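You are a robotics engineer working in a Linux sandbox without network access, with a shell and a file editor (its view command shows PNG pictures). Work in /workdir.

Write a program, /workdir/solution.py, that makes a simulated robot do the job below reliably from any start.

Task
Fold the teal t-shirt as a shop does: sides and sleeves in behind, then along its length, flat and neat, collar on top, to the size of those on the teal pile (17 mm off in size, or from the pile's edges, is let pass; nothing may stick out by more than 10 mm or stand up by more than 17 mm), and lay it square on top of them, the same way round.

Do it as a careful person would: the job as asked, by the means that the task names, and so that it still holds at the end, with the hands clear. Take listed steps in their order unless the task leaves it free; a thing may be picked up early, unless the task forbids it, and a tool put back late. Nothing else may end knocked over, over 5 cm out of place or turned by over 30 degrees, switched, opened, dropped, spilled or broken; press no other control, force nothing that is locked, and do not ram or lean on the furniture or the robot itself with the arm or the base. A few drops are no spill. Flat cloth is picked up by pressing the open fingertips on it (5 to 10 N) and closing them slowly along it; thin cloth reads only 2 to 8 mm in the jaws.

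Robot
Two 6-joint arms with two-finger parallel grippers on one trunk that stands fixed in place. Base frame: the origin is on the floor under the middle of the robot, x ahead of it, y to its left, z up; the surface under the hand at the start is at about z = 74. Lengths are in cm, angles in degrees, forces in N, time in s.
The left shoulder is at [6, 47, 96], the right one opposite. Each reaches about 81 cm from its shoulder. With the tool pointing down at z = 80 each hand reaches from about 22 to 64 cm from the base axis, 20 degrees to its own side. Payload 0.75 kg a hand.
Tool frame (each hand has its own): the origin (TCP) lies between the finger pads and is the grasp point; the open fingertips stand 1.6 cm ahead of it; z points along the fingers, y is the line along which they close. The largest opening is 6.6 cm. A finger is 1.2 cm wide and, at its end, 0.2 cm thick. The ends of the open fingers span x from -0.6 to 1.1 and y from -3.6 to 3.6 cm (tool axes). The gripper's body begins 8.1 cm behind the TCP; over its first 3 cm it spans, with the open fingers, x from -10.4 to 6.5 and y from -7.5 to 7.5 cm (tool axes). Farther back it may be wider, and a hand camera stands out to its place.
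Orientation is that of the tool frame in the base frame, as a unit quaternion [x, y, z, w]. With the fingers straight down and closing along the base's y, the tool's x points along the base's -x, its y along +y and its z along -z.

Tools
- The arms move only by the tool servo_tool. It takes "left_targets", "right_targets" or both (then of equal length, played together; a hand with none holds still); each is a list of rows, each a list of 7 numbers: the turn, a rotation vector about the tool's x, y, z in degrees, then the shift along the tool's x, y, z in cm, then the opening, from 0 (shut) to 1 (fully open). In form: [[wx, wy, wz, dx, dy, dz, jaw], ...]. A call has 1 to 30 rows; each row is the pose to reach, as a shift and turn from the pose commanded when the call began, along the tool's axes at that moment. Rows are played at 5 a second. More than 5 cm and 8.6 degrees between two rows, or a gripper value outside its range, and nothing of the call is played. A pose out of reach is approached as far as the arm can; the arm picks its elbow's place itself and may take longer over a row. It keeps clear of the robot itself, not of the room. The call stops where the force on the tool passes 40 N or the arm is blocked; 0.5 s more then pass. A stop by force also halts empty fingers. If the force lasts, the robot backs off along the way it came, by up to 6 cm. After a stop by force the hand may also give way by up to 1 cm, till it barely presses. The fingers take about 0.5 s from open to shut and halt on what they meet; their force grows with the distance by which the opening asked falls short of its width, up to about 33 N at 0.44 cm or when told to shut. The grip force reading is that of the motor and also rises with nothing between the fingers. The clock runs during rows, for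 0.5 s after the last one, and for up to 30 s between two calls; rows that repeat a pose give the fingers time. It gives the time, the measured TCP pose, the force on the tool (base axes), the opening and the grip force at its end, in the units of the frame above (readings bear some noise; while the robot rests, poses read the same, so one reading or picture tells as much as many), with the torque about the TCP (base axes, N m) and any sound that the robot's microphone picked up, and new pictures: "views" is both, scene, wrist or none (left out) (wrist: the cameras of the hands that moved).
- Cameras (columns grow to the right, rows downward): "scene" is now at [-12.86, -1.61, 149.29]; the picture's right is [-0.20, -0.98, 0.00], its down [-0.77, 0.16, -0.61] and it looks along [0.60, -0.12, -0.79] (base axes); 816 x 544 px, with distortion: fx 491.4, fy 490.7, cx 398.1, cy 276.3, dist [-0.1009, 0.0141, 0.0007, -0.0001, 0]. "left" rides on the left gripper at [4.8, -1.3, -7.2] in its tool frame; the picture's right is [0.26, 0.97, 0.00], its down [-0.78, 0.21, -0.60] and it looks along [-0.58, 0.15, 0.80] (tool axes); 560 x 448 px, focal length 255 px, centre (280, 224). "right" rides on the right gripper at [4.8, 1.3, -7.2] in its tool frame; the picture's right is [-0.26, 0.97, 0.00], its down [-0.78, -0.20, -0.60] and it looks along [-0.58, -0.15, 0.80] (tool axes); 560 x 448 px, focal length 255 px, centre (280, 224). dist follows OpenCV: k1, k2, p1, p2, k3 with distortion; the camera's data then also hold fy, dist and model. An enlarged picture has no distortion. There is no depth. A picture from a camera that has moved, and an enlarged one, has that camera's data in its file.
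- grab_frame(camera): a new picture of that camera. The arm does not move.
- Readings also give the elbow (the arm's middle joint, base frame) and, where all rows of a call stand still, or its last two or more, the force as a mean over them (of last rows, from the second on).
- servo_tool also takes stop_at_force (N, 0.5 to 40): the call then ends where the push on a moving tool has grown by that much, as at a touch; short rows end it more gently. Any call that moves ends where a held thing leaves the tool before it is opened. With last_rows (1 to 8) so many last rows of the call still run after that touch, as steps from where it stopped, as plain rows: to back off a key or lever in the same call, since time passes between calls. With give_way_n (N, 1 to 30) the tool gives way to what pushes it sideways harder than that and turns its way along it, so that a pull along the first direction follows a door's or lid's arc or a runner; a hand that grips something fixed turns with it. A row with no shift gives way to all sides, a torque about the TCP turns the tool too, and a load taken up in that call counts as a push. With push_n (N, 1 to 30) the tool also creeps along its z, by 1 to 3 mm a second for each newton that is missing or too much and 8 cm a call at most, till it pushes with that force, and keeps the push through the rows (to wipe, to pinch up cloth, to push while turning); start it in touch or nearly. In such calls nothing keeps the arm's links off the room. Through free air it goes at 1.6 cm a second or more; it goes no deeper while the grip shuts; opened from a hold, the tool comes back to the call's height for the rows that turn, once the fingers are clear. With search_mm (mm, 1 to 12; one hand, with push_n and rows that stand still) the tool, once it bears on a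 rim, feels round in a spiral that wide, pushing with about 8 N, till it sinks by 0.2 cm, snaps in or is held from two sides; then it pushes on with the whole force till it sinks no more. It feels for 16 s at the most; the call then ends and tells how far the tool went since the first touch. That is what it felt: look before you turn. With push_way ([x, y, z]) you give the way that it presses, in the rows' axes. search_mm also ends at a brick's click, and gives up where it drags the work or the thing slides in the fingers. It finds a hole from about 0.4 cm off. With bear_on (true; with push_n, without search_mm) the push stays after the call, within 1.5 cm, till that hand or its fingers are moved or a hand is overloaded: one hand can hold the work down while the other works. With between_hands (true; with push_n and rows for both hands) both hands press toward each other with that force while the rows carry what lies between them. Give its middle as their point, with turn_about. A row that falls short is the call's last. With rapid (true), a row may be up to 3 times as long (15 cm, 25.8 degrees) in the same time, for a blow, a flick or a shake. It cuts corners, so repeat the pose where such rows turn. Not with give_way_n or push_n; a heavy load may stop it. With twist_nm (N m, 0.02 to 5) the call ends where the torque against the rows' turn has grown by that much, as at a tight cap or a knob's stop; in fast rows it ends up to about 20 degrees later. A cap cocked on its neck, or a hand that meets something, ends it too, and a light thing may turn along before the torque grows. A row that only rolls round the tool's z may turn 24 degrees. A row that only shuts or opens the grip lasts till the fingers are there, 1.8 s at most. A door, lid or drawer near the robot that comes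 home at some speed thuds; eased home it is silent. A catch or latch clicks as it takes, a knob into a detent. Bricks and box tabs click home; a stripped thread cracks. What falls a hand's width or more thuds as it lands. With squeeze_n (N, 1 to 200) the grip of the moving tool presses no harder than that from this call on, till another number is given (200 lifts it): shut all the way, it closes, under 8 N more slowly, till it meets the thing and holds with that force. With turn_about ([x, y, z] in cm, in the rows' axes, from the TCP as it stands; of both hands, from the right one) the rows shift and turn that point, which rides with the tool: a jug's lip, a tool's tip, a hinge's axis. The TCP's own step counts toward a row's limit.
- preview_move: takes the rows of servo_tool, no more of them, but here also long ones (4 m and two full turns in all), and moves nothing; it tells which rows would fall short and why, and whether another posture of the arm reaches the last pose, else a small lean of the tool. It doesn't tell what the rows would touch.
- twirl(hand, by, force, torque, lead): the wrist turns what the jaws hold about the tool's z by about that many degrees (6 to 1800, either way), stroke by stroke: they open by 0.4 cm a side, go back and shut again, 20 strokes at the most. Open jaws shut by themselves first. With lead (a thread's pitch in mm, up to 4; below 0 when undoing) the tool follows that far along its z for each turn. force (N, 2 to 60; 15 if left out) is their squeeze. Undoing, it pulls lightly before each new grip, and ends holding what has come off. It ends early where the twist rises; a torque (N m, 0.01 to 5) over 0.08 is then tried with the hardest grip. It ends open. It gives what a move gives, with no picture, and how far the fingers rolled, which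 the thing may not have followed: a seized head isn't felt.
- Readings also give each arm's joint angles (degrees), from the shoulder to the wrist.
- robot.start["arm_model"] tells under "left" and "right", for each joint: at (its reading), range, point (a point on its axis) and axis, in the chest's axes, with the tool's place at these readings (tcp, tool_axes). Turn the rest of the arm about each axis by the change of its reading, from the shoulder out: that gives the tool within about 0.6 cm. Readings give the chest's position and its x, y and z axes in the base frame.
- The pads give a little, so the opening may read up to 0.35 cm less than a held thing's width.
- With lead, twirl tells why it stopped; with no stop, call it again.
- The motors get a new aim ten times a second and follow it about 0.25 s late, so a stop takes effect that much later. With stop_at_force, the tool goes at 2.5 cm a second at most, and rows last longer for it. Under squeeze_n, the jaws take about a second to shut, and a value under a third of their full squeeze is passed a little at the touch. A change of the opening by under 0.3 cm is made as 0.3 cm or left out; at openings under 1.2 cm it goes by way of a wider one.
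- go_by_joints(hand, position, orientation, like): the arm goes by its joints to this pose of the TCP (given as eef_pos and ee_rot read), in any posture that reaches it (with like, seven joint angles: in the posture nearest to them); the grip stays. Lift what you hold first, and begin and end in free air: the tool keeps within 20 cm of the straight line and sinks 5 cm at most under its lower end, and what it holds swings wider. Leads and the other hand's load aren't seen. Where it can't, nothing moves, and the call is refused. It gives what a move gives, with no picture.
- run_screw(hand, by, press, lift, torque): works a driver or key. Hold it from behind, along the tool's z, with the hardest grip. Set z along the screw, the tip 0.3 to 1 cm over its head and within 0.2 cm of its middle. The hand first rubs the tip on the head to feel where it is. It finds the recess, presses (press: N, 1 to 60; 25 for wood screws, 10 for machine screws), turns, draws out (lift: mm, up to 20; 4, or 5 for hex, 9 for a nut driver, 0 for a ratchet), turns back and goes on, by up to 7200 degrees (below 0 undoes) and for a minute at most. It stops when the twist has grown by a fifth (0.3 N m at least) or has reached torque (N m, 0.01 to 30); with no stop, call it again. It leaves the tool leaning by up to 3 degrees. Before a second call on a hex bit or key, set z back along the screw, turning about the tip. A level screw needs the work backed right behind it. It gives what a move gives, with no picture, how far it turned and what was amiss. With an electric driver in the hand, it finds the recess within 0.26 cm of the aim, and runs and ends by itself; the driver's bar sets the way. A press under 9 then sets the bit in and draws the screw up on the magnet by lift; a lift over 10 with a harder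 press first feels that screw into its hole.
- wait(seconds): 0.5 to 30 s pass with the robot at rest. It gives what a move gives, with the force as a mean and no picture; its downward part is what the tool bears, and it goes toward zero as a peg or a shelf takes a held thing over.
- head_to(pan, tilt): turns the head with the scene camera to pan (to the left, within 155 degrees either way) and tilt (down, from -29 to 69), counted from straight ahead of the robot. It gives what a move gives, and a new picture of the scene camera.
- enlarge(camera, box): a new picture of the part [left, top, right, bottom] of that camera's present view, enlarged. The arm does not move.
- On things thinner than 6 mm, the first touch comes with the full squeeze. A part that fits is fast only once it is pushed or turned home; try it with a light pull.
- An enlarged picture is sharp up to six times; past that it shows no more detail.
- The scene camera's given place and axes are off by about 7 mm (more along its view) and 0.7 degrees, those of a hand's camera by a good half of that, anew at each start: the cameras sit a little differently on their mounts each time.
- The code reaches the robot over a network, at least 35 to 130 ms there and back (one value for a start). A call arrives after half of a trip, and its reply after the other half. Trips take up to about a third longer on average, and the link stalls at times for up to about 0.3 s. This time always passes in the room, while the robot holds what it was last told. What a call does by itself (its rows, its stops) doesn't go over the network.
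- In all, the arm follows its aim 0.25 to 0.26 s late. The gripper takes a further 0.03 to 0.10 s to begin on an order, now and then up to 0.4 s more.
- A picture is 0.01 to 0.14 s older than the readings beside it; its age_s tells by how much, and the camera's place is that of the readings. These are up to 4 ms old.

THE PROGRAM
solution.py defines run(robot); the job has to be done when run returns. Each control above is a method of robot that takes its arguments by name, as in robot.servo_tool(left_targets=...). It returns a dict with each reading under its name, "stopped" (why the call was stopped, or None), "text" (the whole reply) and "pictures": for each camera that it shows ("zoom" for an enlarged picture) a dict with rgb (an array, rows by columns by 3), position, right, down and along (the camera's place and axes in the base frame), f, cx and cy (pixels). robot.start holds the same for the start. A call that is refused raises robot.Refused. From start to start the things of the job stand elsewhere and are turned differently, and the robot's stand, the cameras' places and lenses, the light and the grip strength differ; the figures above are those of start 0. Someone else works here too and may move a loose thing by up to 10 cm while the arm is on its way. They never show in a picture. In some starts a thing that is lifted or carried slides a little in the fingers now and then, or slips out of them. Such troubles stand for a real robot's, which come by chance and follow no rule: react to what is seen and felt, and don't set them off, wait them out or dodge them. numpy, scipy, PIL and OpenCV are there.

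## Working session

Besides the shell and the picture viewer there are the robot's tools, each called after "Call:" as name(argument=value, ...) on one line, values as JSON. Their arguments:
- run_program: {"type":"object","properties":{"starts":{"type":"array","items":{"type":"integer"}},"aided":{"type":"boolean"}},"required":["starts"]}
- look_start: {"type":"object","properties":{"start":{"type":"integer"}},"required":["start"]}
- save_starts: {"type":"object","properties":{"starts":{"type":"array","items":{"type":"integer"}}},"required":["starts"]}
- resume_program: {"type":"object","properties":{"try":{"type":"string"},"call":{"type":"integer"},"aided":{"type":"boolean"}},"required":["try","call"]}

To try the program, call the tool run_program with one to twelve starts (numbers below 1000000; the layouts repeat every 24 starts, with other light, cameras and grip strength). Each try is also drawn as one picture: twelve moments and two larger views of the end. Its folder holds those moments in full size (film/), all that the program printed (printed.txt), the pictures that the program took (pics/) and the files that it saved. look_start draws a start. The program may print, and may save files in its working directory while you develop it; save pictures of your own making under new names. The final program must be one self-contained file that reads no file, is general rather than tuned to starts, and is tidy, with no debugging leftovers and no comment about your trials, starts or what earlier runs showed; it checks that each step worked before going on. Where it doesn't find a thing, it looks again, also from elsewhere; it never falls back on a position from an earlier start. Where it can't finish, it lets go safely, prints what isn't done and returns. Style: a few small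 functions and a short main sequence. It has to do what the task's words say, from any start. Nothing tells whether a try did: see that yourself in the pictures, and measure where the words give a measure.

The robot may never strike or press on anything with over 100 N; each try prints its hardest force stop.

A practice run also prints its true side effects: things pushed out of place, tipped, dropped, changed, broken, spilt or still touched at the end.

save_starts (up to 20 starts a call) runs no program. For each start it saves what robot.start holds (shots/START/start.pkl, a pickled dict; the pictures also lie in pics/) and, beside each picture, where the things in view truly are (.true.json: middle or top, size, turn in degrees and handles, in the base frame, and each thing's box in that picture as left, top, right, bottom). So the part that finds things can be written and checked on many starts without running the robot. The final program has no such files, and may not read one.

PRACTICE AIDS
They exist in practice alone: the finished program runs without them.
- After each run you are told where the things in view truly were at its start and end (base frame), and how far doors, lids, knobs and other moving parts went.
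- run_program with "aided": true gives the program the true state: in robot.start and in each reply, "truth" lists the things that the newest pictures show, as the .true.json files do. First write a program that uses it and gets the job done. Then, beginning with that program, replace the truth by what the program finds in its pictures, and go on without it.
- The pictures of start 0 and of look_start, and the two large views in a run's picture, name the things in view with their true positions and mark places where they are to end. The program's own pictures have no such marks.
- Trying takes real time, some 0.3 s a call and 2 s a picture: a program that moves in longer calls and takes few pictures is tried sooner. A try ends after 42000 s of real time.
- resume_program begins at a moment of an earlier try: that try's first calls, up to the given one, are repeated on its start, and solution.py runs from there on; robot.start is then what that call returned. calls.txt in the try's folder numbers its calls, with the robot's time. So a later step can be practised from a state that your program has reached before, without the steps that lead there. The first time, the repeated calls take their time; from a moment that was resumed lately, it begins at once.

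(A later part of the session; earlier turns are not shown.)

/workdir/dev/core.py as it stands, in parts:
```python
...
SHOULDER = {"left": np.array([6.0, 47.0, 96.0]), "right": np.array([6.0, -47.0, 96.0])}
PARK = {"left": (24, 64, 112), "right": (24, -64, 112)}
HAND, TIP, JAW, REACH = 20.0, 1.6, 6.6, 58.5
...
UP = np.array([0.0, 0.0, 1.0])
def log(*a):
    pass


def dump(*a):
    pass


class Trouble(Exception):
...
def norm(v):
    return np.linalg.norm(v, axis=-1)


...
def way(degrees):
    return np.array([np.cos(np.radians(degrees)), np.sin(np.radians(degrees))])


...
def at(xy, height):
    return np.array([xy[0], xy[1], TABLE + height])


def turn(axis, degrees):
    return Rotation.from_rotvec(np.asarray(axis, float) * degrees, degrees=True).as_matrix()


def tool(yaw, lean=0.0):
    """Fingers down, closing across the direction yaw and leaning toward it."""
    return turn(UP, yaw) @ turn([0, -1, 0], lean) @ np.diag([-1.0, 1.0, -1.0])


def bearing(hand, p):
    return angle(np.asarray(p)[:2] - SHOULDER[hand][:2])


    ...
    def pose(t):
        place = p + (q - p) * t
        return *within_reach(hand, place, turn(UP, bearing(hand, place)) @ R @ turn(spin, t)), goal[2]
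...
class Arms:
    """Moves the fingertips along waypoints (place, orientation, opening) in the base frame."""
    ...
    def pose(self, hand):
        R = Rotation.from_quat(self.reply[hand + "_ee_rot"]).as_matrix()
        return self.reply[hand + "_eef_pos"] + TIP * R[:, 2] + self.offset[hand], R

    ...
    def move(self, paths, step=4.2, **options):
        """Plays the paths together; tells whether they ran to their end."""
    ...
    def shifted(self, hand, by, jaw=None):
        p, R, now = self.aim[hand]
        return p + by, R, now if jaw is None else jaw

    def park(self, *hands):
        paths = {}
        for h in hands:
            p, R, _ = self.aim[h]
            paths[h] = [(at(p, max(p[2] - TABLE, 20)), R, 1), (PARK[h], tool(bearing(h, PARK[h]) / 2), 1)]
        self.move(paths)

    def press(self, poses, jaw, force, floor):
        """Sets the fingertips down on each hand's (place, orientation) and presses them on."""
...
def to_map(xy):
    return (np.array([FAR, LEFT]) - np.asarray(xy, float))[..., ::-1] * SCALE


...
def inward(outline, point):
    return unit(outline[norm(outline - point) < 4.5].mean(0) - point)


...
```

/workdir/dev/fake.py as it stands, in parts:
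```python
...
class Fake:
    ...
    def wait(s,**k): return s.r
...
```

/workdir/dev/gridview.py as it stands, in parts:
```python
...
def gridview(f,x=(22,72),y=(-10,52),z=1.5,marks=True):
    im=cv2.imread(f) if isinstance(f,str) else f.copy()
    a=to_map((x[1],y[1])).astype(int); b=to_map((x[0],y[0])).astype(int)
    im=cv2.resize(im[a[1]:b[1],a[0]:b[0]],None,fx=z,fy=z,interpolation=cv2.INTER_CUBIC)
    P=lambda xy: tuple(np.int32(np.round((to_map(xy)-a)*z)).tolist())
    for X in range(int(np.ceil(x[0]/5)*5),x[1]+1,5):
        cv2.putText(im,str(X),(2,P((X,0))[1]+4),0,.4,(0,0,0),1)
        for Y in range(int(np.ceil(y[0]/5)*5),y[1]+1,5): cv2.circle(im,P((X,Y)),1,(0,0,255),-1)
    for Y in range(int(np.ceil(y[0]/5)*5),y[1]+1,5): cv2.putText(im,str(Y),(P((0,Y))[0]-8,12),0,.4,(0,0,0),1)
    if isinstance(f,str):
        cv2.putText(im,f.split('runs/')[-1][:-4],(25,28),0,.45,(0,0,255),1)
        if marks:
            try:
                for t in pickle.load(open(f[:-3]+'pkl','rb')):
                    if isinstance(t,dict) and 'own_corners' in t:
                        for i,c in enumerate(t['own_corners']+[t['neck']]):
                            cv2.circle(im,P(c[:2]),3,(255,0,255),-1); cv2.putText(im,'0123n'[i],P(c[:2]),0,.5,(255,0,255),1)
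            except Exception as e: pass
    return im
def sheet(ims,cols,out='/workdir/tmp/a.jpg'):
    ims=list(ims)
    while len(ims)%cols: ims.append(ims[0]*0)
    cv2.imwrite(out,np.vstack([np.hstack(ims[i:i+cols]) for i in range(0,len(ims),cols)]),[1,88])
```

View /workdir/start0/pics/000_scene.png

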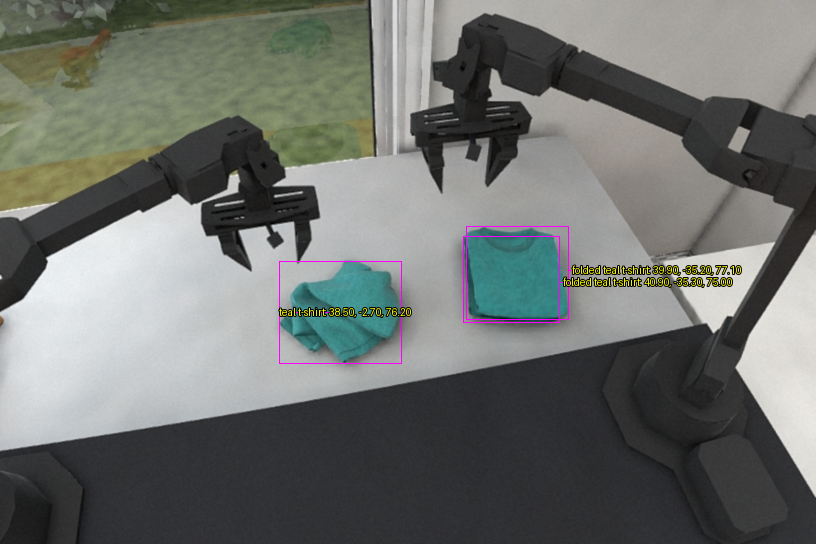

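```bash
cd /workdir && python3 -c "
import sys,glob; sys.path.insert(0,'dev')
from gridview import *
fs=sorted(glob.glob('runs/010_start*/0*_diag.png'))+sorted(glob.glob('runs/010_start*/0*_flip.png'))+sorted(glob.glob('runs/010_start*/*oneside.png'))
print(len(fs))
sheet([gridview(f,z=.62,y=(-12,58)) for f in fs],4)
"; cat runs/010_start29/log.txt | cut -c1-220
```

```text
22
  t=3.4 | l [24. 64. 38.] e[-0.2 -0.1 -0.5] lean0 F[-2 -2 -4] o6.60 g0 | r [ 24. -64.  38.] e[-0.2  0.3 -0.6] lean0 F[-3  3 -3] o6.60 g0
  t=7.5 | l [33. 42.  9.] e[ 0.2 -0.3  0.5] lean0 F[1 1 2] o6.60 g0
  t=10.3 | l [60. 44.  9.] e[ 0.2 -0.4  0.4] lean0 F[1 0 1] o6.60 g0
  t=13.1 | l [52. 19.  9.] e[ 0.2 -0.   0.7] lean0 F[ 2 -1  3] o6.60 g0
  t=15.7 | l [33.  9.  9.] e[ 0.2 -0.2  0.7] lean0 F[1 0 1] o6.60 g0
  t=19.9 | l [24. 64. 38.] e[-0.2 -0.2 -0.4] lean0 F[-2 -2 -4] o6.60 g0
  t=24.4 | r [31. -0.  9.] e[0.3 0.2 0.7] lean0 F[2 2 2] o6.60 g0
  t=27.6 | r [ 56. -24.   9.] e[0.1 0.4 0.6] lean0 F[2 1 1] o6.60 g0
  t=30.2 | r [ 38. -38.   9.] e[0.1 0.3 0.4] lean0 F[1 1 3] o6.60 g0
  t=33.4 | r [ 24. -64.  38.] e[-0.3  0.2 -0.6] lean0 F[-3  2 -4] o6.60 g0
[81] dump 01_cal
[81] err [ 0.29  1.14 -0.49  0.87 -1.86 -0.77  0.12  0.31 -0.02 -0.15 -0.22 -0.07]
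[83] dump 02_start
  t=38.7 | l [45.4  8.1  2.1] e[ 0.3 -0.2  0.8] lean0 F[2 0 2] o4.60 g0
  t=39.6 | l [45.1  8.3 -1.1] e[ 0.6 -0.4  1.4] lean0 F[ 2 -1  9] o4.58 g0
  t=46.8 | l [45.1  8.3 -1.1] e[ 0.4 -0.7  1.2] lean0 F[ 2 -2 10] o0.62 g7
  t=48.0 | l [45.4  8.1  2.8] e[-0.6  0.4 -2. ] lean0 F[ 0  1 -2] o0.51 g4
  t=52.0 | l [62. 46. 54.] e[-0.2  0.2 -0.2] lean55 F[-8  0 -8] o0.33 g33
  t=56.3 | l [30.   4.   2.5] e[0.2 0.2 0.3] lean0 F[-2  6  1] o0.33 g33
  t=58.3 | l [30.   4.  11.5] e[-0.   0.4 -1.6] lean0 F[ 0  1 -1] o2.93 g0
  t=62.9 | l [24. 64. 38.] e[-0.2 -0.1 -0.5] lean0 F[-2 -1 -4] o6.60 g0
[714] dump 03_cigar
[714] cigar area 555
  t=67.7 | l [62.3 35.2  2.1] e[ 0.1 -0.2  0.4] lean0 F[2 1 2] o4.60 g0
  t=68.6 | l [62.2 35.4 -0.7] e[ 0.2 -0.3  0.7] lean0 F[0 0 7] o4.62 g0
  t=76.0 | l [62.2 35.4 -0.7] e[ 0.3 -0.5  0.8] lean0 F[-5  1  7] o0.44 g6
  t=77.3 | l [62.3 35.2  2.8] e[-0.8 -0.1 -2.2] lean0 F[ 2  0 -2] o0.42 g5
  t=81.7 | l [29. -6. 54.] e[-0.1  0.3  0.1] lean59 F[-3  7 -7] o0.42 g5
  t=86.2 | l [49.  50.   2.5] e[-0.3 -0.7  0. ] lean0 F[-5  0  1] o0.42 g4
[1371] dump 04_held
[1371] held area 679
  t=92.3 | r [34.   5.6  2.1] e[ 0.2 -0.2  0.4] lean4 F[-5 -9  1] o4.60 g0
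  t=93.2 | r [33.8  5.8 -0.7] e[ 0.3 -0.1  0.8] lean4 F[ -5 -10   6] o4.60 g0
  t=104.4 | r [33.8  5.8 -0.7] e[0.4 0.2 0.7] lean4 F[-3 -7  3] o0.37 g8
  t=105.6 | r [34.   5.6  2.8] e[-0.2 -0.4 -2.1] lean4 F[ 5 10 -2] o0.35 g8
[2075] D 48.88996027139409
  t=108.8 | r [62. -1. 36.] e[-0.4  0.2 -0.1] lean63 F[-6 -5 -2] o0.35 g7 | l [62.  47.9 36. ] e[-0.2 -0.1 -0.1] lean23 F[-7 -1 -4] o0.42 g5
  t=112.4 | r [28.  -1.   1.5] e[2.4 0.2 2.1] lean20 F[1 3 2] o0.35 g6 | l [29.7 47.9  1.5] e[ 3.  -0.5  2.4] lean20 F[1 0 1] o0.42 g4 left hand out of reach, approached as far as the arm can: row 14 (row 14: the arm can
  t=114.5 | l [32.7 47.4 12.9] e[-0.8  0.  -1. ] lean21 F[-1 -2 -4] o3.01 g0
  t=116.9 | l [24. 64. 38.] e[-0.3 -0.3 -0.5] lean0 F[-2 -3 -4] o6.60 g0
[2430] dump 05_diag
[2430] diag area 846
[2430] fit [48.42 37.96] 42.85496045553866 0.38271604938271603 0.0047273454
  t=121.8 | l [53.1 25.9  2.1] e[-0.2  0.4 -0.2] lean0 F[ 2 -1  1] o4.60 g0
  t=122.8 | l [53.3 25.5  0. ] e[-0.4  0.5 -0. ] lean0 F[-6  2  8] o4.60 g0
  t=130.0 | l [53.3 25.5  0. ] e[-0.2  0.2 -0. ] lean0 F[-5  3  7] o0.44 g6
  t=131.2 | l [53.1 25.9  2.8] e[-0.9  0.4 -2.5] lean0 F[ 6 -3 -2] o0.42 g6
[2828] D 36.02434251934319
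  t=134.8 | r [64. -3. 42.] e[-0.2  0.1 -1. ] lean74 F[-4 -3 -1] o0.35 g6 | l [73.9 31.6 42. ] e[-0.2 -0.2 -1.6] lean63 F[-9  1 -4] o0.42 g6
  t=138.8 | r [27.5  6.   1.5] e[ 0.7 -0.2  0.6] lean20 F[1 3 2] o0.33 g6 | l [35.6 41.1  1.5] e[ 0.2 -0.   0.1] lean20 F[1 0 2] o0.42 g5 left hand out of reach, approached as far as the arm can: row 17 (row 17: the arm 
  t=140.6 | r [25.3  6.6 11.1] e[ 2.8 -0.8 -9.2] lean20 F[1 0 2] o2.95 g0 | l [32.9 41.9 10.6] e[ 1.1 -0.3 -9.6] lean20 F[ 4 -1 -3] o3.01 g0 right hand out of reach, approached as far as the arm can: row 3 (row 3: the ar
  t=146.7 | r [ 24. -64.  38.] e[ 0.1  0.  -0.5] lean0 F[-3  3 -5] o6.60 g0 | l [24. 64. 38.] e[-0.7  0.2 -0.4] lean0 F[-2 -2 -4] o6.60 g0
[3085] dump 06_flip
[3085] flip area 1129
[3086] fit [47.16 46.79] 73.97821844401348 0.48148148148148145 0.0070530223
[3086] parts [45.93 45.37 81.45  0.84 49.32 46.62 70.12  1.    1.  ]
  t=153.1 | r [48.5  3.1  2.5] e[0.  0.1 0.1] lean24 F[1 2 2] o4.60 g0 | l [57.1 38.8  2.1] e[-0.  -0.1  1. ] lean0 F[1 1 2] o4.60 g0
  t=154.0 | r [48.5  3.  -0.2] e[-0.   0.1  0.1] lean24 F[-4 -4  8] o4.58 g0 | l [57.1 39.  -1.2] e[ 0.1 -0.3  1.3] lean0 F[-3  1  7] o4.62 g1
  t=161.0 | r [48.5  3.  -0.2] e[-0.1  0.5  0.2] lean24 F[-1  0  7] o0.40 g6 | l [57.1 39.  -1.2] e[ 0.2 -0.3  1.4] lean0 F[-5  0  7] o0.55 g5
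  t=162.7 | r [48.5  3.1  3.2] e[-0.7 -0.3 -3. ] lean24 F[ 8  9 -3] o0.35 g5 | l [57.1 38.8  2.8] e[-0.6 -0.1 -1.2] lean0 F[ 4 -1 -3] o0.31 g33
[3245] D 37.80604057741696
  t=165.9 | r [64. -3. 42.] e[ 0.   0.6 -2.2] lean74 F[-6 -4 -3] o0.35 g4 | l [74.4 33.3 42. ] e[-0.9  0.   0.3] lean64 F[-6  1 -3] o0.29 g33
  t=170.4 | r [27.5  6.   1.5] e[ 0.7 -0.4  0.4] lean20 F[-1 -1  2] o0.35 g5 | l [36.  42.8  1.5] e[ 0.9 -0.5  1.1] lean20 F[ 1 -1  0] o0.29 g33 left hand out of reach, approached as far as the arm can: row 17 (row 17: t
  t=172.0 | r [25.3  6.4 10.9] e[ 2.8 -0.9 -9.3] lean20 F[ -3 -10   1] o2.97 g0 | l [34.  43.2 11.6] e[ 1.  -0.3 -9.7] lean22 F[ 4 -1 -2] o2.99 g0 right hand out of reach, approached as far as the arm can: row 3 (row 3: 
  t=173.3 | r [ 24. -64.  38.] e[  4.   69.2 -34.9] lean0 F[ 3  9 -2] o6.56 g0 | l [24. 64. 38.] e[ 11. -21. -36.] lean0 F[ 4 -1 -2] o6.60 g0 left hand out of reach, approached as far as the arm can: row 1 (row 1: the ar
[3392] dump 07_flip
[3392] flip area 1060
[3392] fit [45.85 44.31] 81.67078170918977 0.4691358024691358 0.027634397
[3393] parts [47.08 44.94 77.6   0.82 46.05 44.21 81.52  0.99  0.96]
  t=174.8 | r [49.4  1.3  2.5] e[-21.4   3.5   3.7] lean24 F[ 0 -2 -2] o4.55 g0 | l [55.6 39.2  2.1] e[-20.7   3.8   0.2] lean0 F[ 4  0 -2] o4.60 g0 left hand out of reach, approached as far as the arm can: row 1 (row 1:
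  t=178.4 | r [49.4  1.3 -0. ] e[-0.2  1.1  2.4] lean24 F[-9 -7  1] o4.55 g0 | l [55.6 39.2 -0.2] e[-0.2  0.1  0.6] lean0 F[-6  1  2] o4.58 g0
  t=181.0 | r [49.4  1.3 -0. ] e[-0.2  1.2  2.4] lean24 F[ 0 -1  1] o0.00 g26 | l [55.6 39.2 -0.2] e[-0.1  0.   0.6] lean0 F[-3  0  3] o0.22 g33
  t=182.2 | r [49.4  1.3  3.2] e[-0.6  0.8 -0.1] lean24 F[ 8  8 -4] o0.00 g26 | l [55.6 39.2  2.8] e[-0.9  0.1 -1.4] lean0 F[-1 -1 -4] o0.22 g33
[3479] TROUBLE fold line
  t=184.2 | r [49.4  1.3 12.2] e[-0.5  0.5 -0.6] lean24 F[-1  0 -3] o2.99 g0 | l [55.6 39.2 11.8] e[-0.6 -0.  -1.4] lean0 F[-1  0 -3] o3.01 g0
  t=189.2 | r [ 24. -64.  38.] e[ 0.1 -0.3 -1.1] lean0 F[-2  2 -4] o6.60 g0 | l [24. 64. 38.] e[-0.3  0.2 -0.6] lean0 F[ 0  0 -3] o6.60 g0
[3505] dump 08_end
[3507] dump 09_zoom
```

View /workdir/tmp/a.jpg

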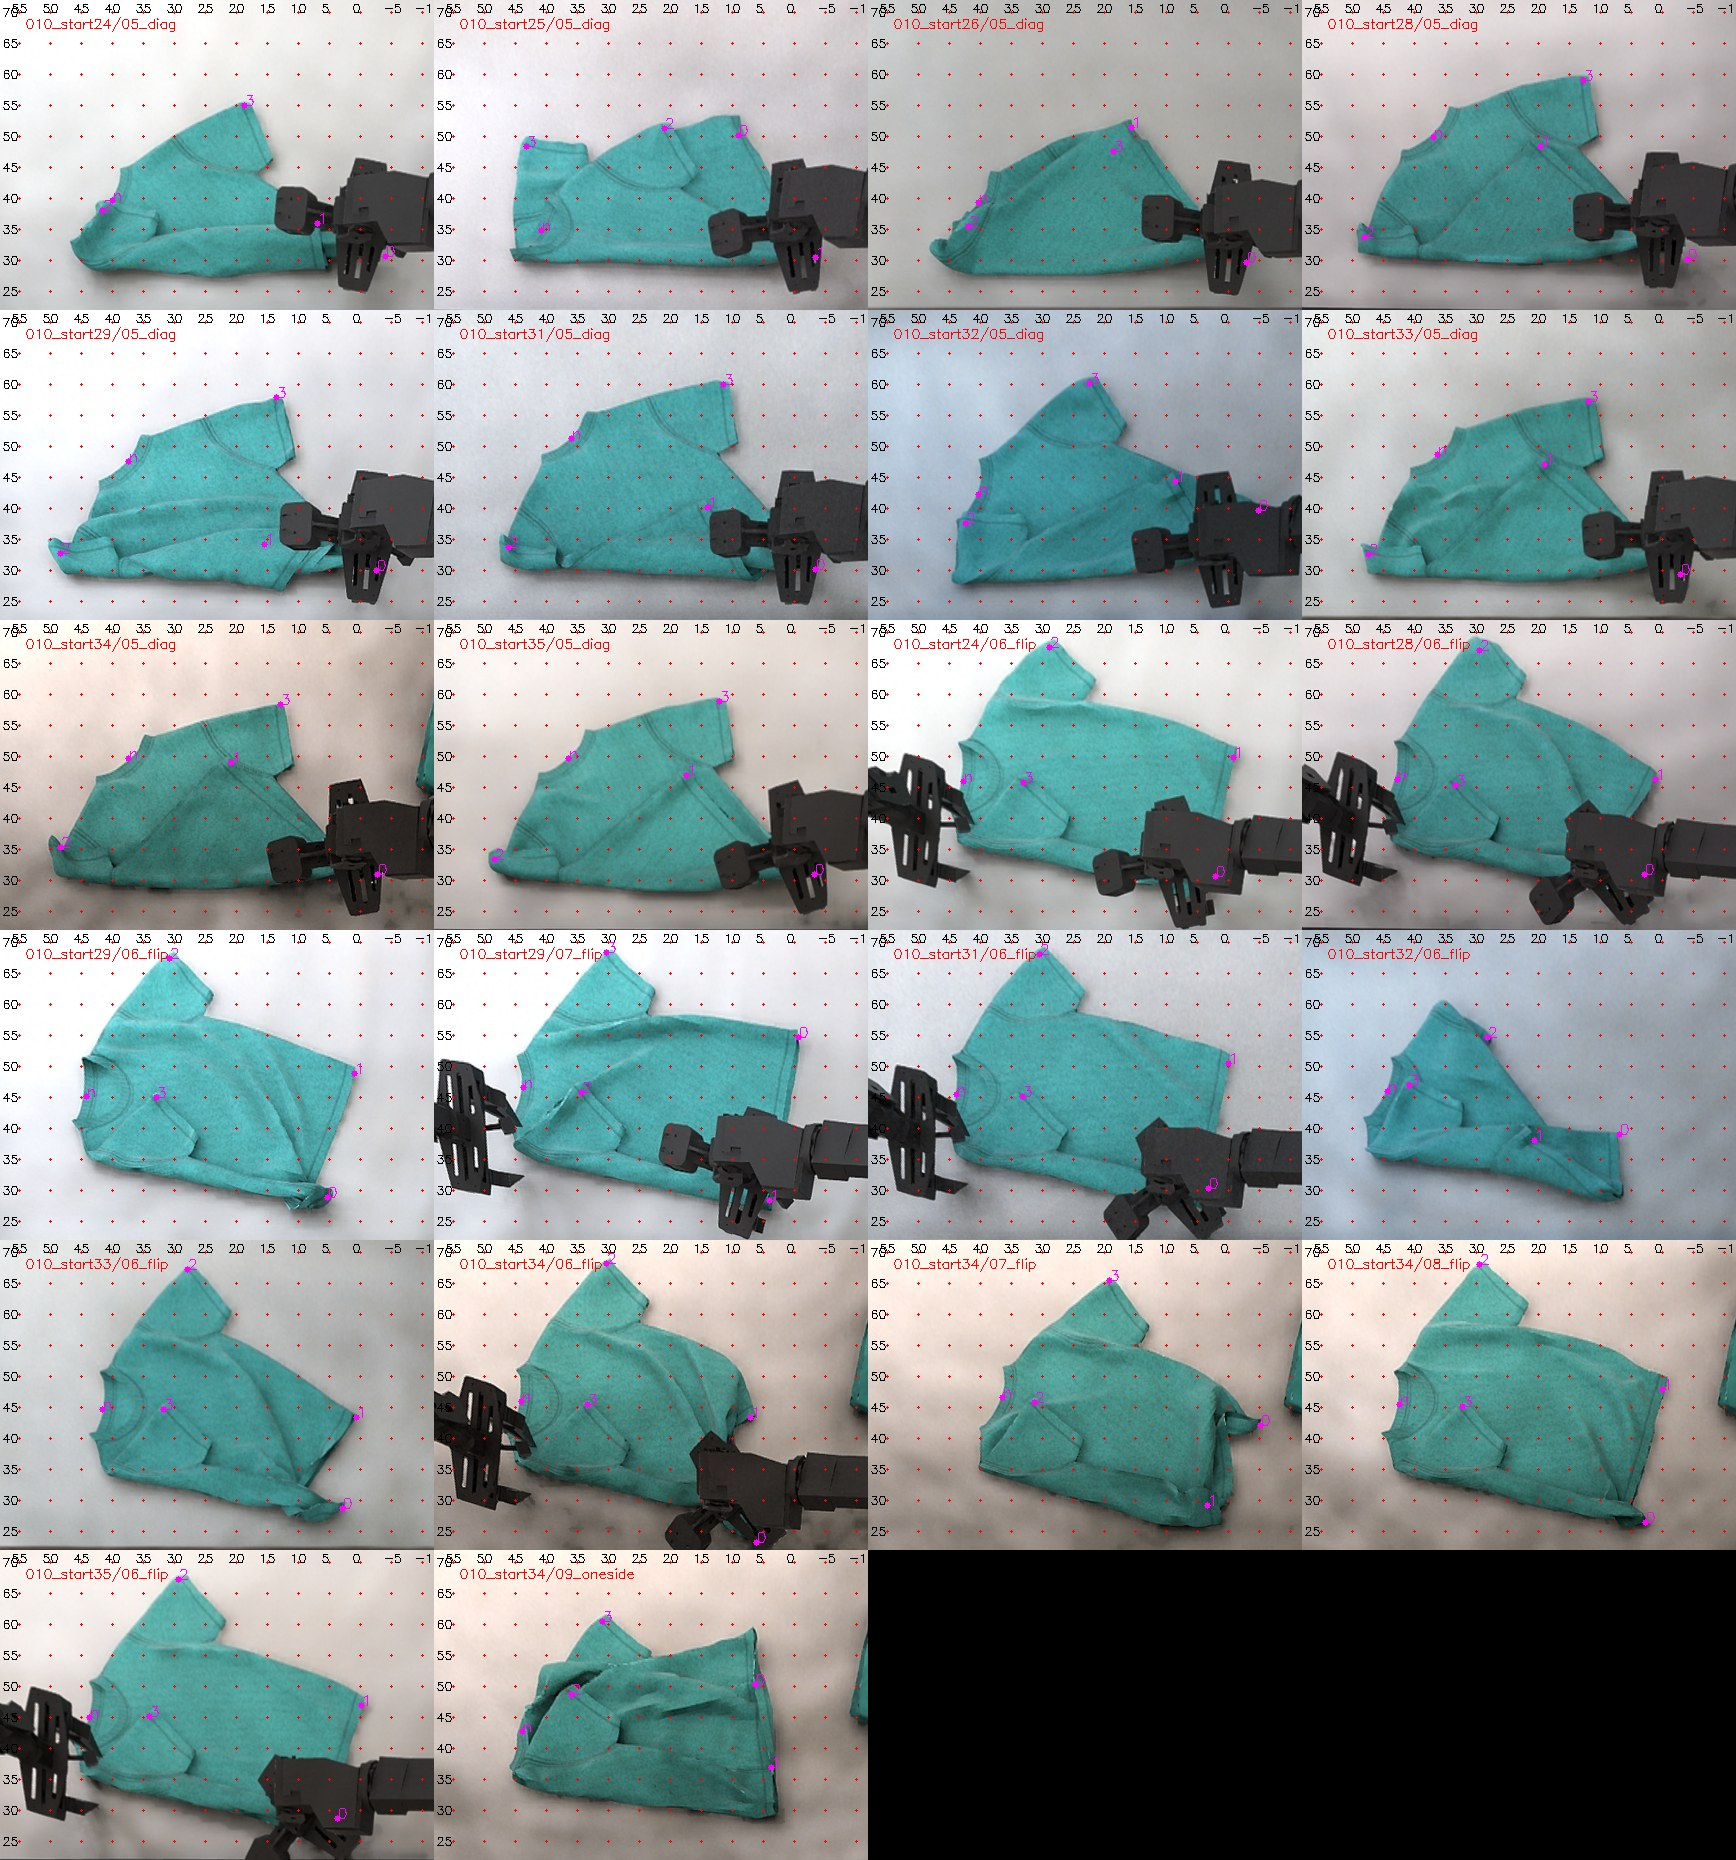

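```bash
cd /workdir && python3 -c "
import sys,glob; sys.path.insert(0,'dev')
from gridview import *
fs=[f for s in (24,25,26,28,29,30,31,32,33,34,35) for f in sorted(glob.glob(f'runs/010_start{s}/0[34]_*.png')) if 'end' not in f and 'zoom' not in f]
print(len(fs))
sheet([gridview(f,z=.62,y=(-8,56)) for f in fs],4)
"; grep -h -o "hand out of reach.*" runs/010_start*/log.txt | sed 's/[0-9.]\+/N/g' | sort | uniq -c | sort -rn | cut -c1-500 | head
```

```text
21
     21 hand out of reach, approached as far as the arm can: row N (row N: the arm can't take that pose from this posture; short by N cm and N degrees)
     10 hand out of reach, approached as far as the arm can: row N (row N: the arm would meet the robot's body; short by N cm and N degrees)
     10 hand out of reach, approached as far as the arm can: row N (row N: the arm can't take that pose from this posture; short by N cm and N degrees) right hand out of reach, approached as far as the arm can: row N (row N: the arm would meet the robot's body; short by N cm and N degrees)
      1 hand out of reach, approached as far as the arm can: row N (row N: joint N at its end (N is at the shoulder); short by N cm and N degrees)
```

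View /workdir/tmp/a.jpg

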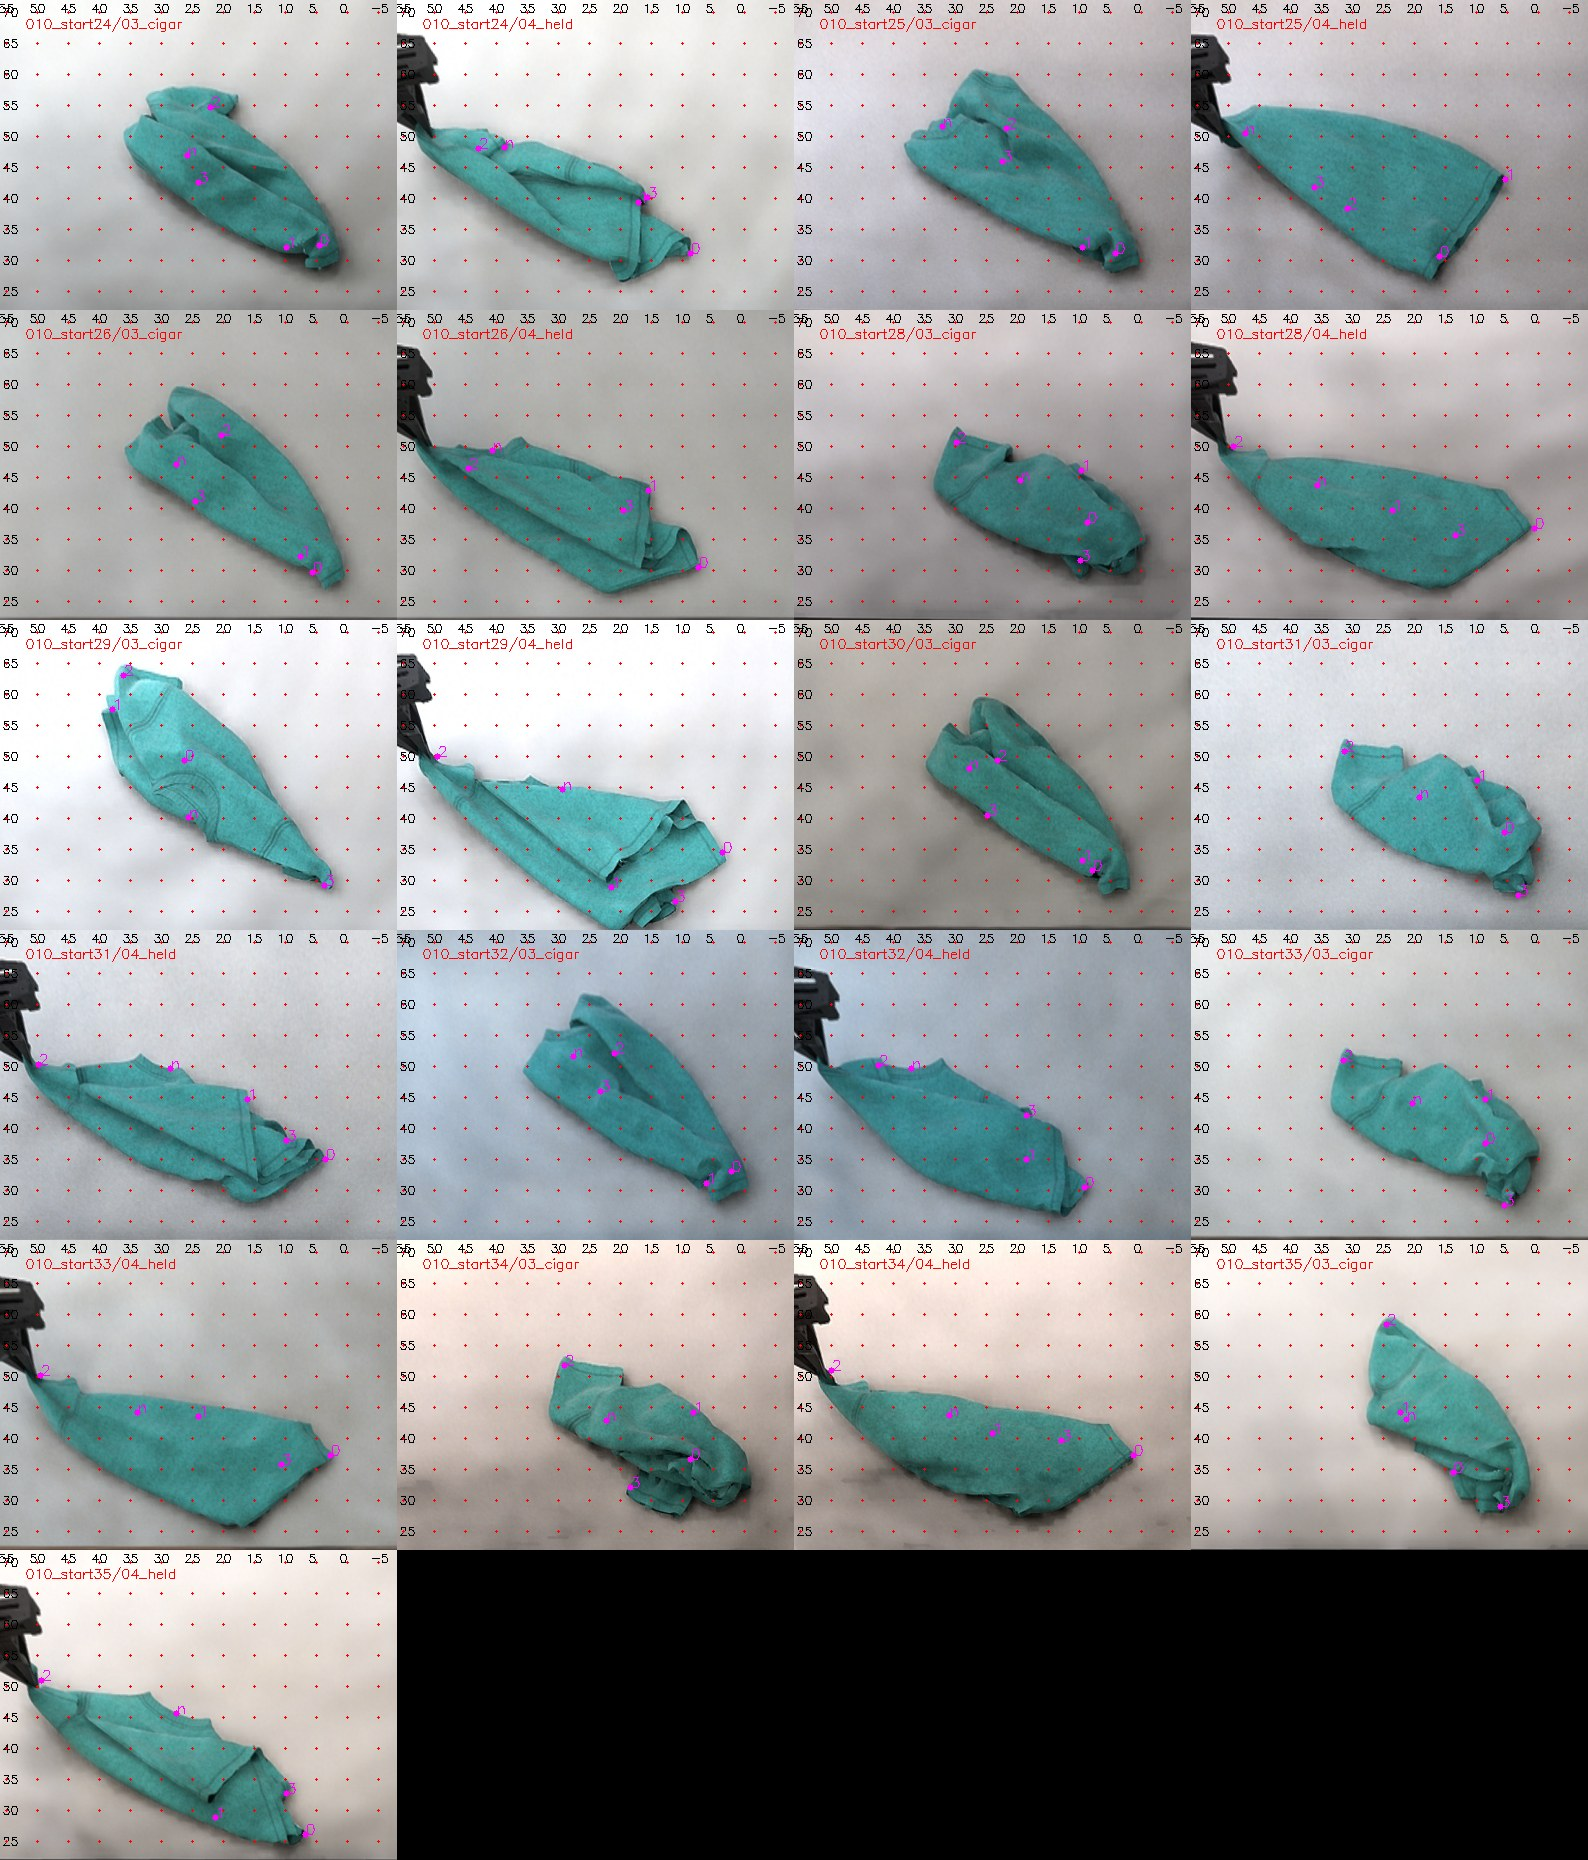

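```bash
cd /workdir && cat > tmp/v1.py <<'E'
import sys,glob,pickle,re; sys.path.insert(0,'dev')
from gridview import *
ims=[]
for s in (24,25,26,28,29,30,31,32,33,34,35,27):
    f=f'runs/010_start{s}/02_start.png'; o,pile,tr,sc=pickle.load(open(f[:-3]+'pkl','rb'))
    im=cv2.imread(f); c=o.mean(0); d=norm(o-c); d[(o-c)[:,0]>-5]=0; p=o[d.argmax()]; q=p+2.6*inward(o,p)
    cv2.circle(im,tuple(np.int32(to_map(q))),6,(0,255,255),2)
    for t in tr or []:
        if 'own_corners' in t:
            for i,k in enumerate(t['own_corners']+[t['neck']]): cv2.putText(im,'0123n'[i],tuple(np.int32(to_map(k[:2]))),0,.6,(255,0,255),2)
    a=np.int32(to_map(c)); im=cv2.resize(im[a[1]-170:a[1]+170,a[0]-170:a[0]+170],None,fx=1.2,fy=1.2); cv2.putText(im,f'{s} {np.round(c)}',(5,20),0,.6,(0,0,255),2); ims.append(im)
sheet(ims,4)
E
python3 tmp/v1.py; python3 -c "
import pickle; s=pickle.load(open('shots/0/start.pkl','rb')); print(s['arm_model'])"
```

```text
{'left': {'at': [54.33, 28.7, 0.0, 66.86, 0.07, 85.31, 54.27], 'range': [[-175.0, 175.0], [-104.0, 70.0], [0.0, 0.0], [2.0, 178.0], [-175.0, 175.0], [-105.0, 126.0], [-175.0, 175.0]], 'point': [[6.0, 47.0, -4.81], [6.0, 47.0, 0.0], [6.0, 47.0, 0.0], [17.45, 31.05, 23.45], [29.05, 14.88, 21.52], [34.86, 6.8, 20.55], [34.75, 6.92, 10.07]], 'axis': [[0.0, 0.0, -1.0], [0.8124, 0.5831, 0.0], [0.0, 0.0, 0.0], [0.8124, 0.5831, 0.0], [-0.5804, 0.8086, 0.097], [0.8123, 0.5832, -0.0013], [0.0099, -0.0116, 0.9999]], 'slides': [False, False, False, False, False, False, False], 'tcp': [34.67, 7.03, 0.57], 'tool_axes': [[-1.0, 0.0, 0.0091], [0.0001, 0.9999, 0.0116], [-0.0091, 0.0116, -0.9999]]}, 'right': {'at': [40.91, 8.67, 0.0, 80.9, -0.02, 91.09, 40.75], 'range': [[-175.0, 175.0], [-104.0, 70.0], [0.0, 0.0], [2.0, 178.0], [-175.0, 175.0], [-105.0,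 126.0], [-175.0, 175.0]], 'point': [[6.0, -47.0, -4.8], [6.0, -47.0, 0.0], [6.0, -47.0, 0.0], [13.87, -40.18, 28.76], [28.98, -27.09, 28.91], [36.54, -20.54, 28.99], [36.45, -20.62, 18.51]], 'axis': [[0.0, 0.0, 1.0], [-0.6548, 0.7558, 0.0], [0.0, 0.0, 0.0], [-0.6548, 0.7558, 0.0], [0.7557, 0.6548, 0.0075], [-0.6548, 0.7558, -0.0003], [-0.0085, -0.0078, -0.9999]], 'slides': [False, False, False, False, False, False, False], 'tcp': [36.38, -20.69, 9.01], 'tool_axes': [[-1.0, -0.0019, 0.0077], [-0.002, 1.0, -0.0078], [-0.0077, -0.0078, -0.9999]]}}
```

View /workdir/tmp/a.jpg

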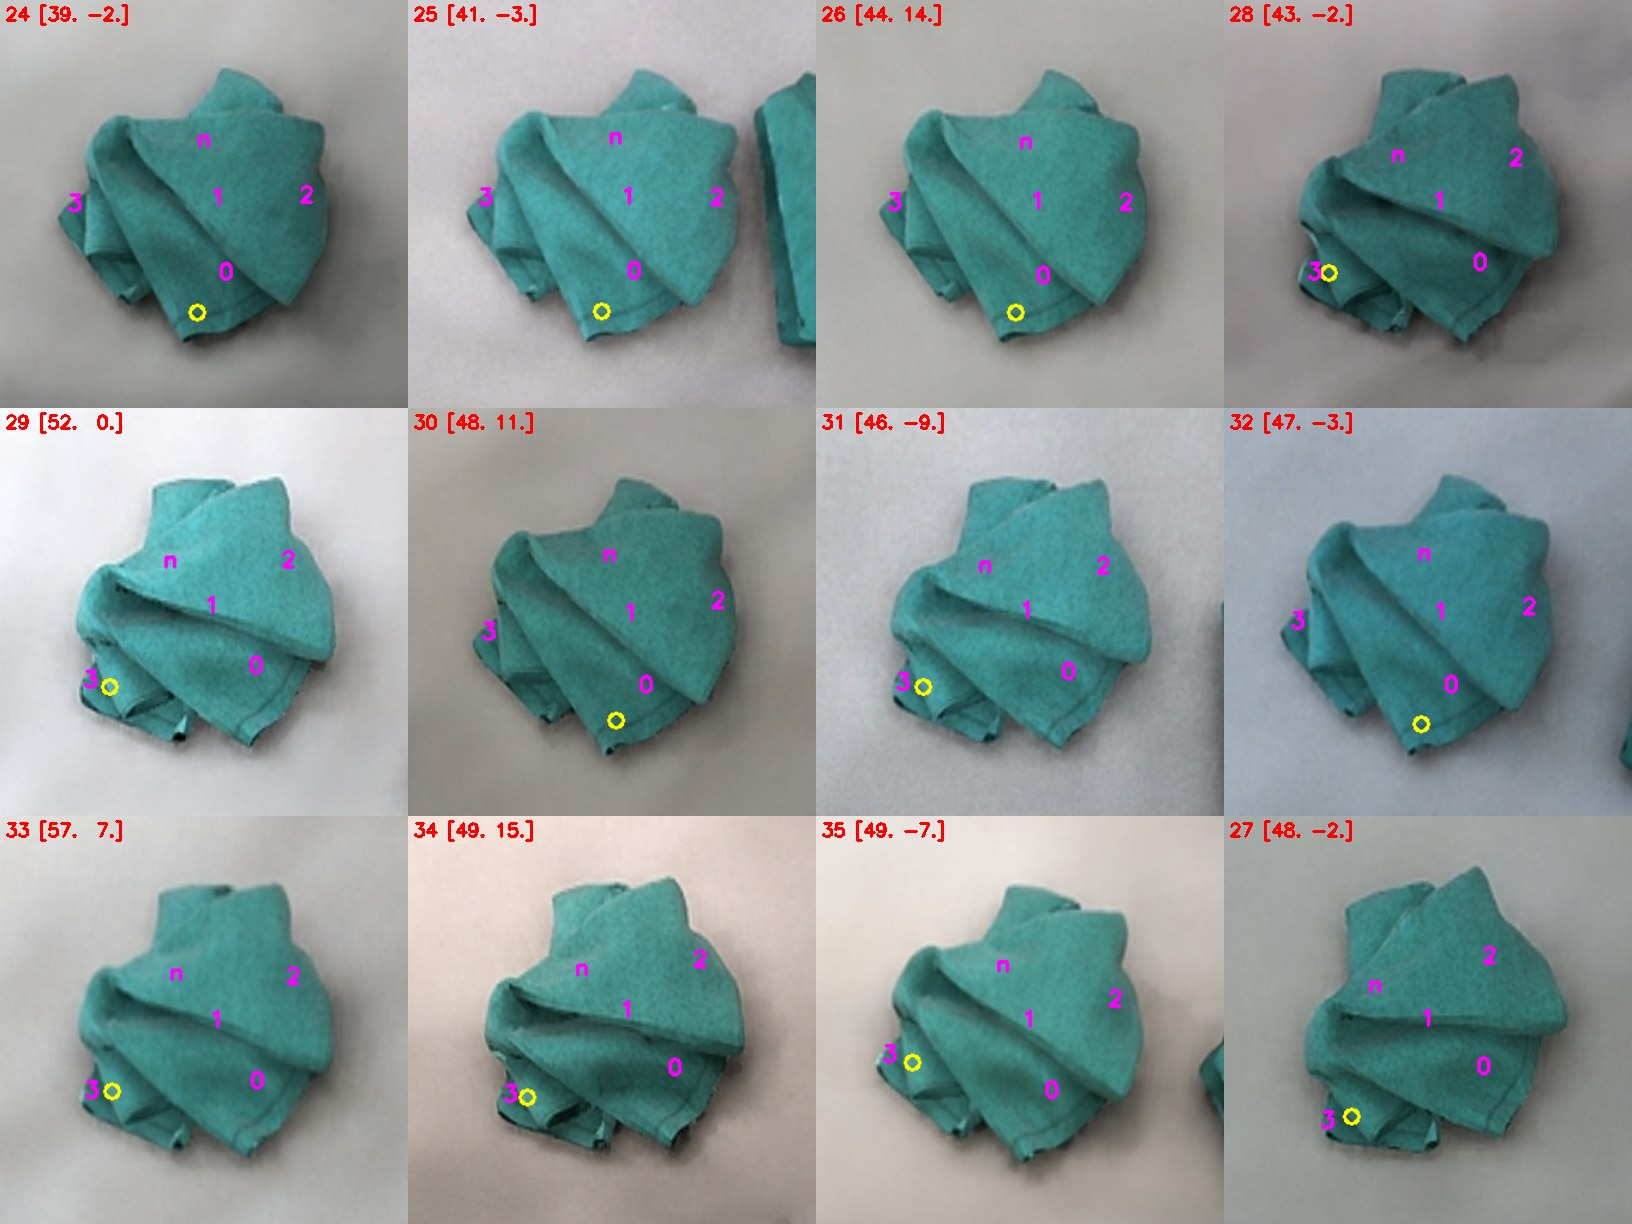

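```bash
cd /workdir && cat > solution.py <<'E'
import sys; sys.path.insert(0,'/workdir/dev')
from hooks import *
from core import *
from hooks import log, dump
def prev(arms,h,goals):
    p,R,_=arms.aim[h]
    rows=[[*Rotation.from_matrix(R.T@Q).as_rotvec(degrees=True).tolist(),*(R.T@(q-TIP*Q[:,2]-p+TIP*R[:,2])).tolist(),0.] for q,Q in goals]
    try: r=arms.robot.preview_move(**{h+'_targets':rows})
    except arms.robot.Refused as e: return 'REF '+str(e)
    return ' '.join(l for l in r['text'].split('\n') if not l.startswith(('time','left_','right_','chest','head')))
def lean(toward,l): return turn(np.append(way(toward+90),0),l)
def run(robot):
    arms=Arms(robot); arms.park('left','right'); out=[]
    arms.move({'right':[(at((35,-10),25),tool(50),0)],'left':[(at((40,40),25),tool(0),0)]})
    def test(tag,h,xy,z,yaw,toward,l):
        s=prev(arms,h,[(at(np.add(xy,[8,0]),z+12),lean(toward,l/2)@tool(yaw)),(at(xy,z),lean(toward,l)@tool(yaw))]); out.append((tag,h,xy,z,yaw,toward,l,s))
    for x in (24,25.5,27,28.5,30):
        for l in (0,8,14,20,30):
            for yaw in (77,122,-13): test('lay','right',(x,5),.5,yaw,167,l)
    for x in (32,36,40):
        for l in (0,8,14,20,30,40): test('layl','left',(x,41),.5,77,167,l); test('layl','left',(x,41),.5,-103,167,l)
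    for x in (23,26,29,33,38,44):
        for y in (-15,-30,-46):
            for H in (-30,0,30):
                for l in (0,10,20,30): test('pile','right',(x,y),5.5,H+90,H+180,l)
    pickle.dump(out,open('prev.pkl','wb'))
    for h in SHOULDER:
        R=tool(bearing(h,PARK[h])/2); t=robot.wait(seconds=.5)['time']
        arms.reply=robot.go_by_joints(hand=h,position=(PARK[h]-TIP*R[:,2]).tolist(),orientation=Rotation.from_matrix(R).as_quat().tolist())
        arms.aim[h]=(np.array(PARK[h],float),R,0); log('joints',arms.reply['time']-t,arms.pose(h)[0]-PARK[h],arms.reply['text'])
        arms.move({h:[arms.shifted(h,0*UP,1)]})
    arms.park('left','right')
    # closings on the bare table
    for k,(sweep,shift) in enumerate(((True,0),(False,0),(False,.06),(False,.15))):
        R=tool(0); touch=arms.press({'left':(np.array([42.,40]),R)},4.6/JAW,7,0)
        o=R[:,1]*2.3*sweep+shift*4*UP*-1
        arms.move({'left':[arms.shifted('left',o*t,4.6/JAW*(1-t)) for t in (.25,.5,.75,1)]}); log('closed',sweep,shift)
        arms.move({'left':[arms.shifted('left',6*UP,1)]})
E
python3 - <<'E'
import pickle,json,glob,numpy as np
for n in range(24):
    t=json.load(open(glob.glob(f'/workdir/shots/{n}/pics/*scene.true.json')[0])); t=t if isinstance(t,list) else t.get('things',t)
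    ps=[k for k in t if 'folded' in k['name']]
    if not ps: print(n,'none'); continue
    p=max(ps,key=lambda k:k['centre'][2]); h=np.radians(p['yaw']+90); a=np.array([np.cos(h),np.sin(h)]); b=np.array([-a[1],a[0]]); c=np.array(p['centre'][:2])
    print(n,c,round(p['yaw']+90),'near mid',np.round(c-11.45*a),'left corners',np.round(c-11.45*a+9.45*b),np.round(c+11.45*a+9.45*b), [ (np.round(np.subtract(k['centre'][:2],c),1).tolist(),round(k['yaw']-p['yaw'],1)) for k in ps if k is not p])
E
```

```text
0 [ 39.9 -35.2] -13 near mid [ 29. -33.] left corners [ 31. -23.] [ 53. -29.] [([1.0, -0.1], -3.0)]
1 [ 39.6 -25.3] 7 near mid [ 28. -27.] left corners [ 27. -17.] [ 50. -15.] [([1.1, 1.0], -3.0)]
2 [ 39.5 -22.3] -6 near mid [ 28. -21.] left corners [ 29. -12.] [ 52. -14.] [([1.0, -0.3], -3.0)]
3 [ 48.8 -43. ] -21 near mid [ 38. -39.] left corners [ 41. -30.] [ 63. -38.] [([0.9, 0.4], -3.0)]
4 [ 46.4 -31.4] 1 near mid [ 35. -32.] left corners [ 35. -22.] [ 58. -22.] [([1.0, 0.4], -2.0)]
5 [ 41.8 -29.6] -23 near mid [ 31. -25.] left corners [ 35. -16.] [ 56. -25.] [([0.9, 0.5], -3.0)]
6 [ 56.6 -19.8] 14 near mid [ 45. -23.] left corners [ 43. -13.] [65. -8.] [([1.0, 1.3], -3.0)]
7 [ 37.  -35.1] 3 near mid [ 26. -36.] left corners [ 25. -26.] [ 48. -25.] [([1.0, 0.5], -3.0)]
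8 [ 40.5 -30.1] -18 near mid [ 30. -27.] left corners [ 33. -18.] [ 54. -25.] [([0.9, 0.2], -2.0)]
9 [ 43.  -29.7] 31 near mid [ 33. -36.] left corners [ 28. -27.] [ 48. -16.] [([0.6, 0.5], -3.0)]
10 [ 52.2 -20.1] -14 near mid [ 41. -17.] left corners [43. -8.] [ 66. -14.] [([0.9, -0.1], -2.0)]
11 [ 39.5 -34.3] 26 near mid [ 29. -39.] left corners [ 25. -31.] [ 46. -21.] [([0.7, 0.5], -3.0)]
12 [ 49.  -25.5] -12 near mid [ 38. -23.] left corners [ 40. -14.] [ 62. -19.] [([1.0, -0.2], -2.0)]
13 [ 55.5 -23.8] -12 near mid [ 44. -21.] left corners [ 46. -12.] [ 69. -17.] [([1.0, -0.2], -3.0)]
14 [ 44.9 -25.2] -14 near mid [ 34. -22.] left corners [ 36. -13.] [ 58. -19.] [([1.0, -0.1], -2.0)]
15 [ 54.7 -14.6] -28 near mid [45. -9.] left corners [49. -1.] [ 69. -12.] [([0.9, 0.3], -3.0)]
16 [ 40.8 -31.3] 6 near mid [ 29. -32.] left corners [ 28. -23.] [ 51. -21.] [([1.2, 0.9], -2.0)]
17 [ 47.5 -25.6] -14 near mid [ 36. -23.] left corners [ 39. -14.] [ 61. -19.] [([1.0, 0.0], -3.0)]
18 [ 52.2 -17.7] -12 near mid [ 41. -15.] left corners [43. -6.] [ 65. -11.] [([1.0, -0.1], -3.0)]
19 [ 43.9 -29.7] -11 near mid [ 33. -28.] left corners [ 34. -18.] [ 57. -23.] [([1.0, -0.2], -2.0)]
20 [ 41.  -39.8] 1 near mid [ 30. -40.] left corners [ 29. -31.] [ 52. -30.] [([1.0, 0.4], -2.0)]
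21 [ 42.4 -45.6] -28 near mid [ 32. -40.] left corners [ 37. -32.] [ 57. -43.] [([0.9, 0.4], -3.0)]
22 [ 52.6 -20.5] 31 near mid [ 43. -26.] left corners [ 38. -18.] [58. -7.] [([0.6, 0.5], -3.0)]
23 [ 41.6 -23.8] -30 near mid [ 32. -18.] left corners [ 36. -10.] [ 56. -21.] [([0.8, 0.3], -2.0)]
```

Call:
run_program(starts=[0])

```text
start 0: the program ran to its end; ended at 55 s after 352 calls; force stops 0; side effects: none; picture: runs/011_start0/film.png
truly, at the start (base frame, cm): teal t-shirt middle [38.5, -2.7, 76.2], its own corners (two of the hem, then the upper outer ends) [[32.9, -3.0, 74.3], [39.1, -2.3, 74.2], [39.3, -9.7, 74.1], [38.6, 9.6, 74.1]], the middle of its top edge [44.0, -1.1, 74.2], 22% lying open; folded teal t-shirt middle [39.9, -35.2, 77.1], turned -103.0 degrees; folded teal t-shirt middle [40.9, -35.3, 75.0], turned -106.0 degrees
truly, at the end (base frame, cm): teal t-shirt middle [38.5, -2.7, 76.2], its own corners (two of the hem, then the upper outer ends) [[32.9, -3.0, 74.3], [39.1, -2.3, 74.2], [39.3, -9.7, 74.1], [38.6, 9.6, 74.1]], the middle of its top edge [44.0, -1.1, 74.2], 22% lying open
```

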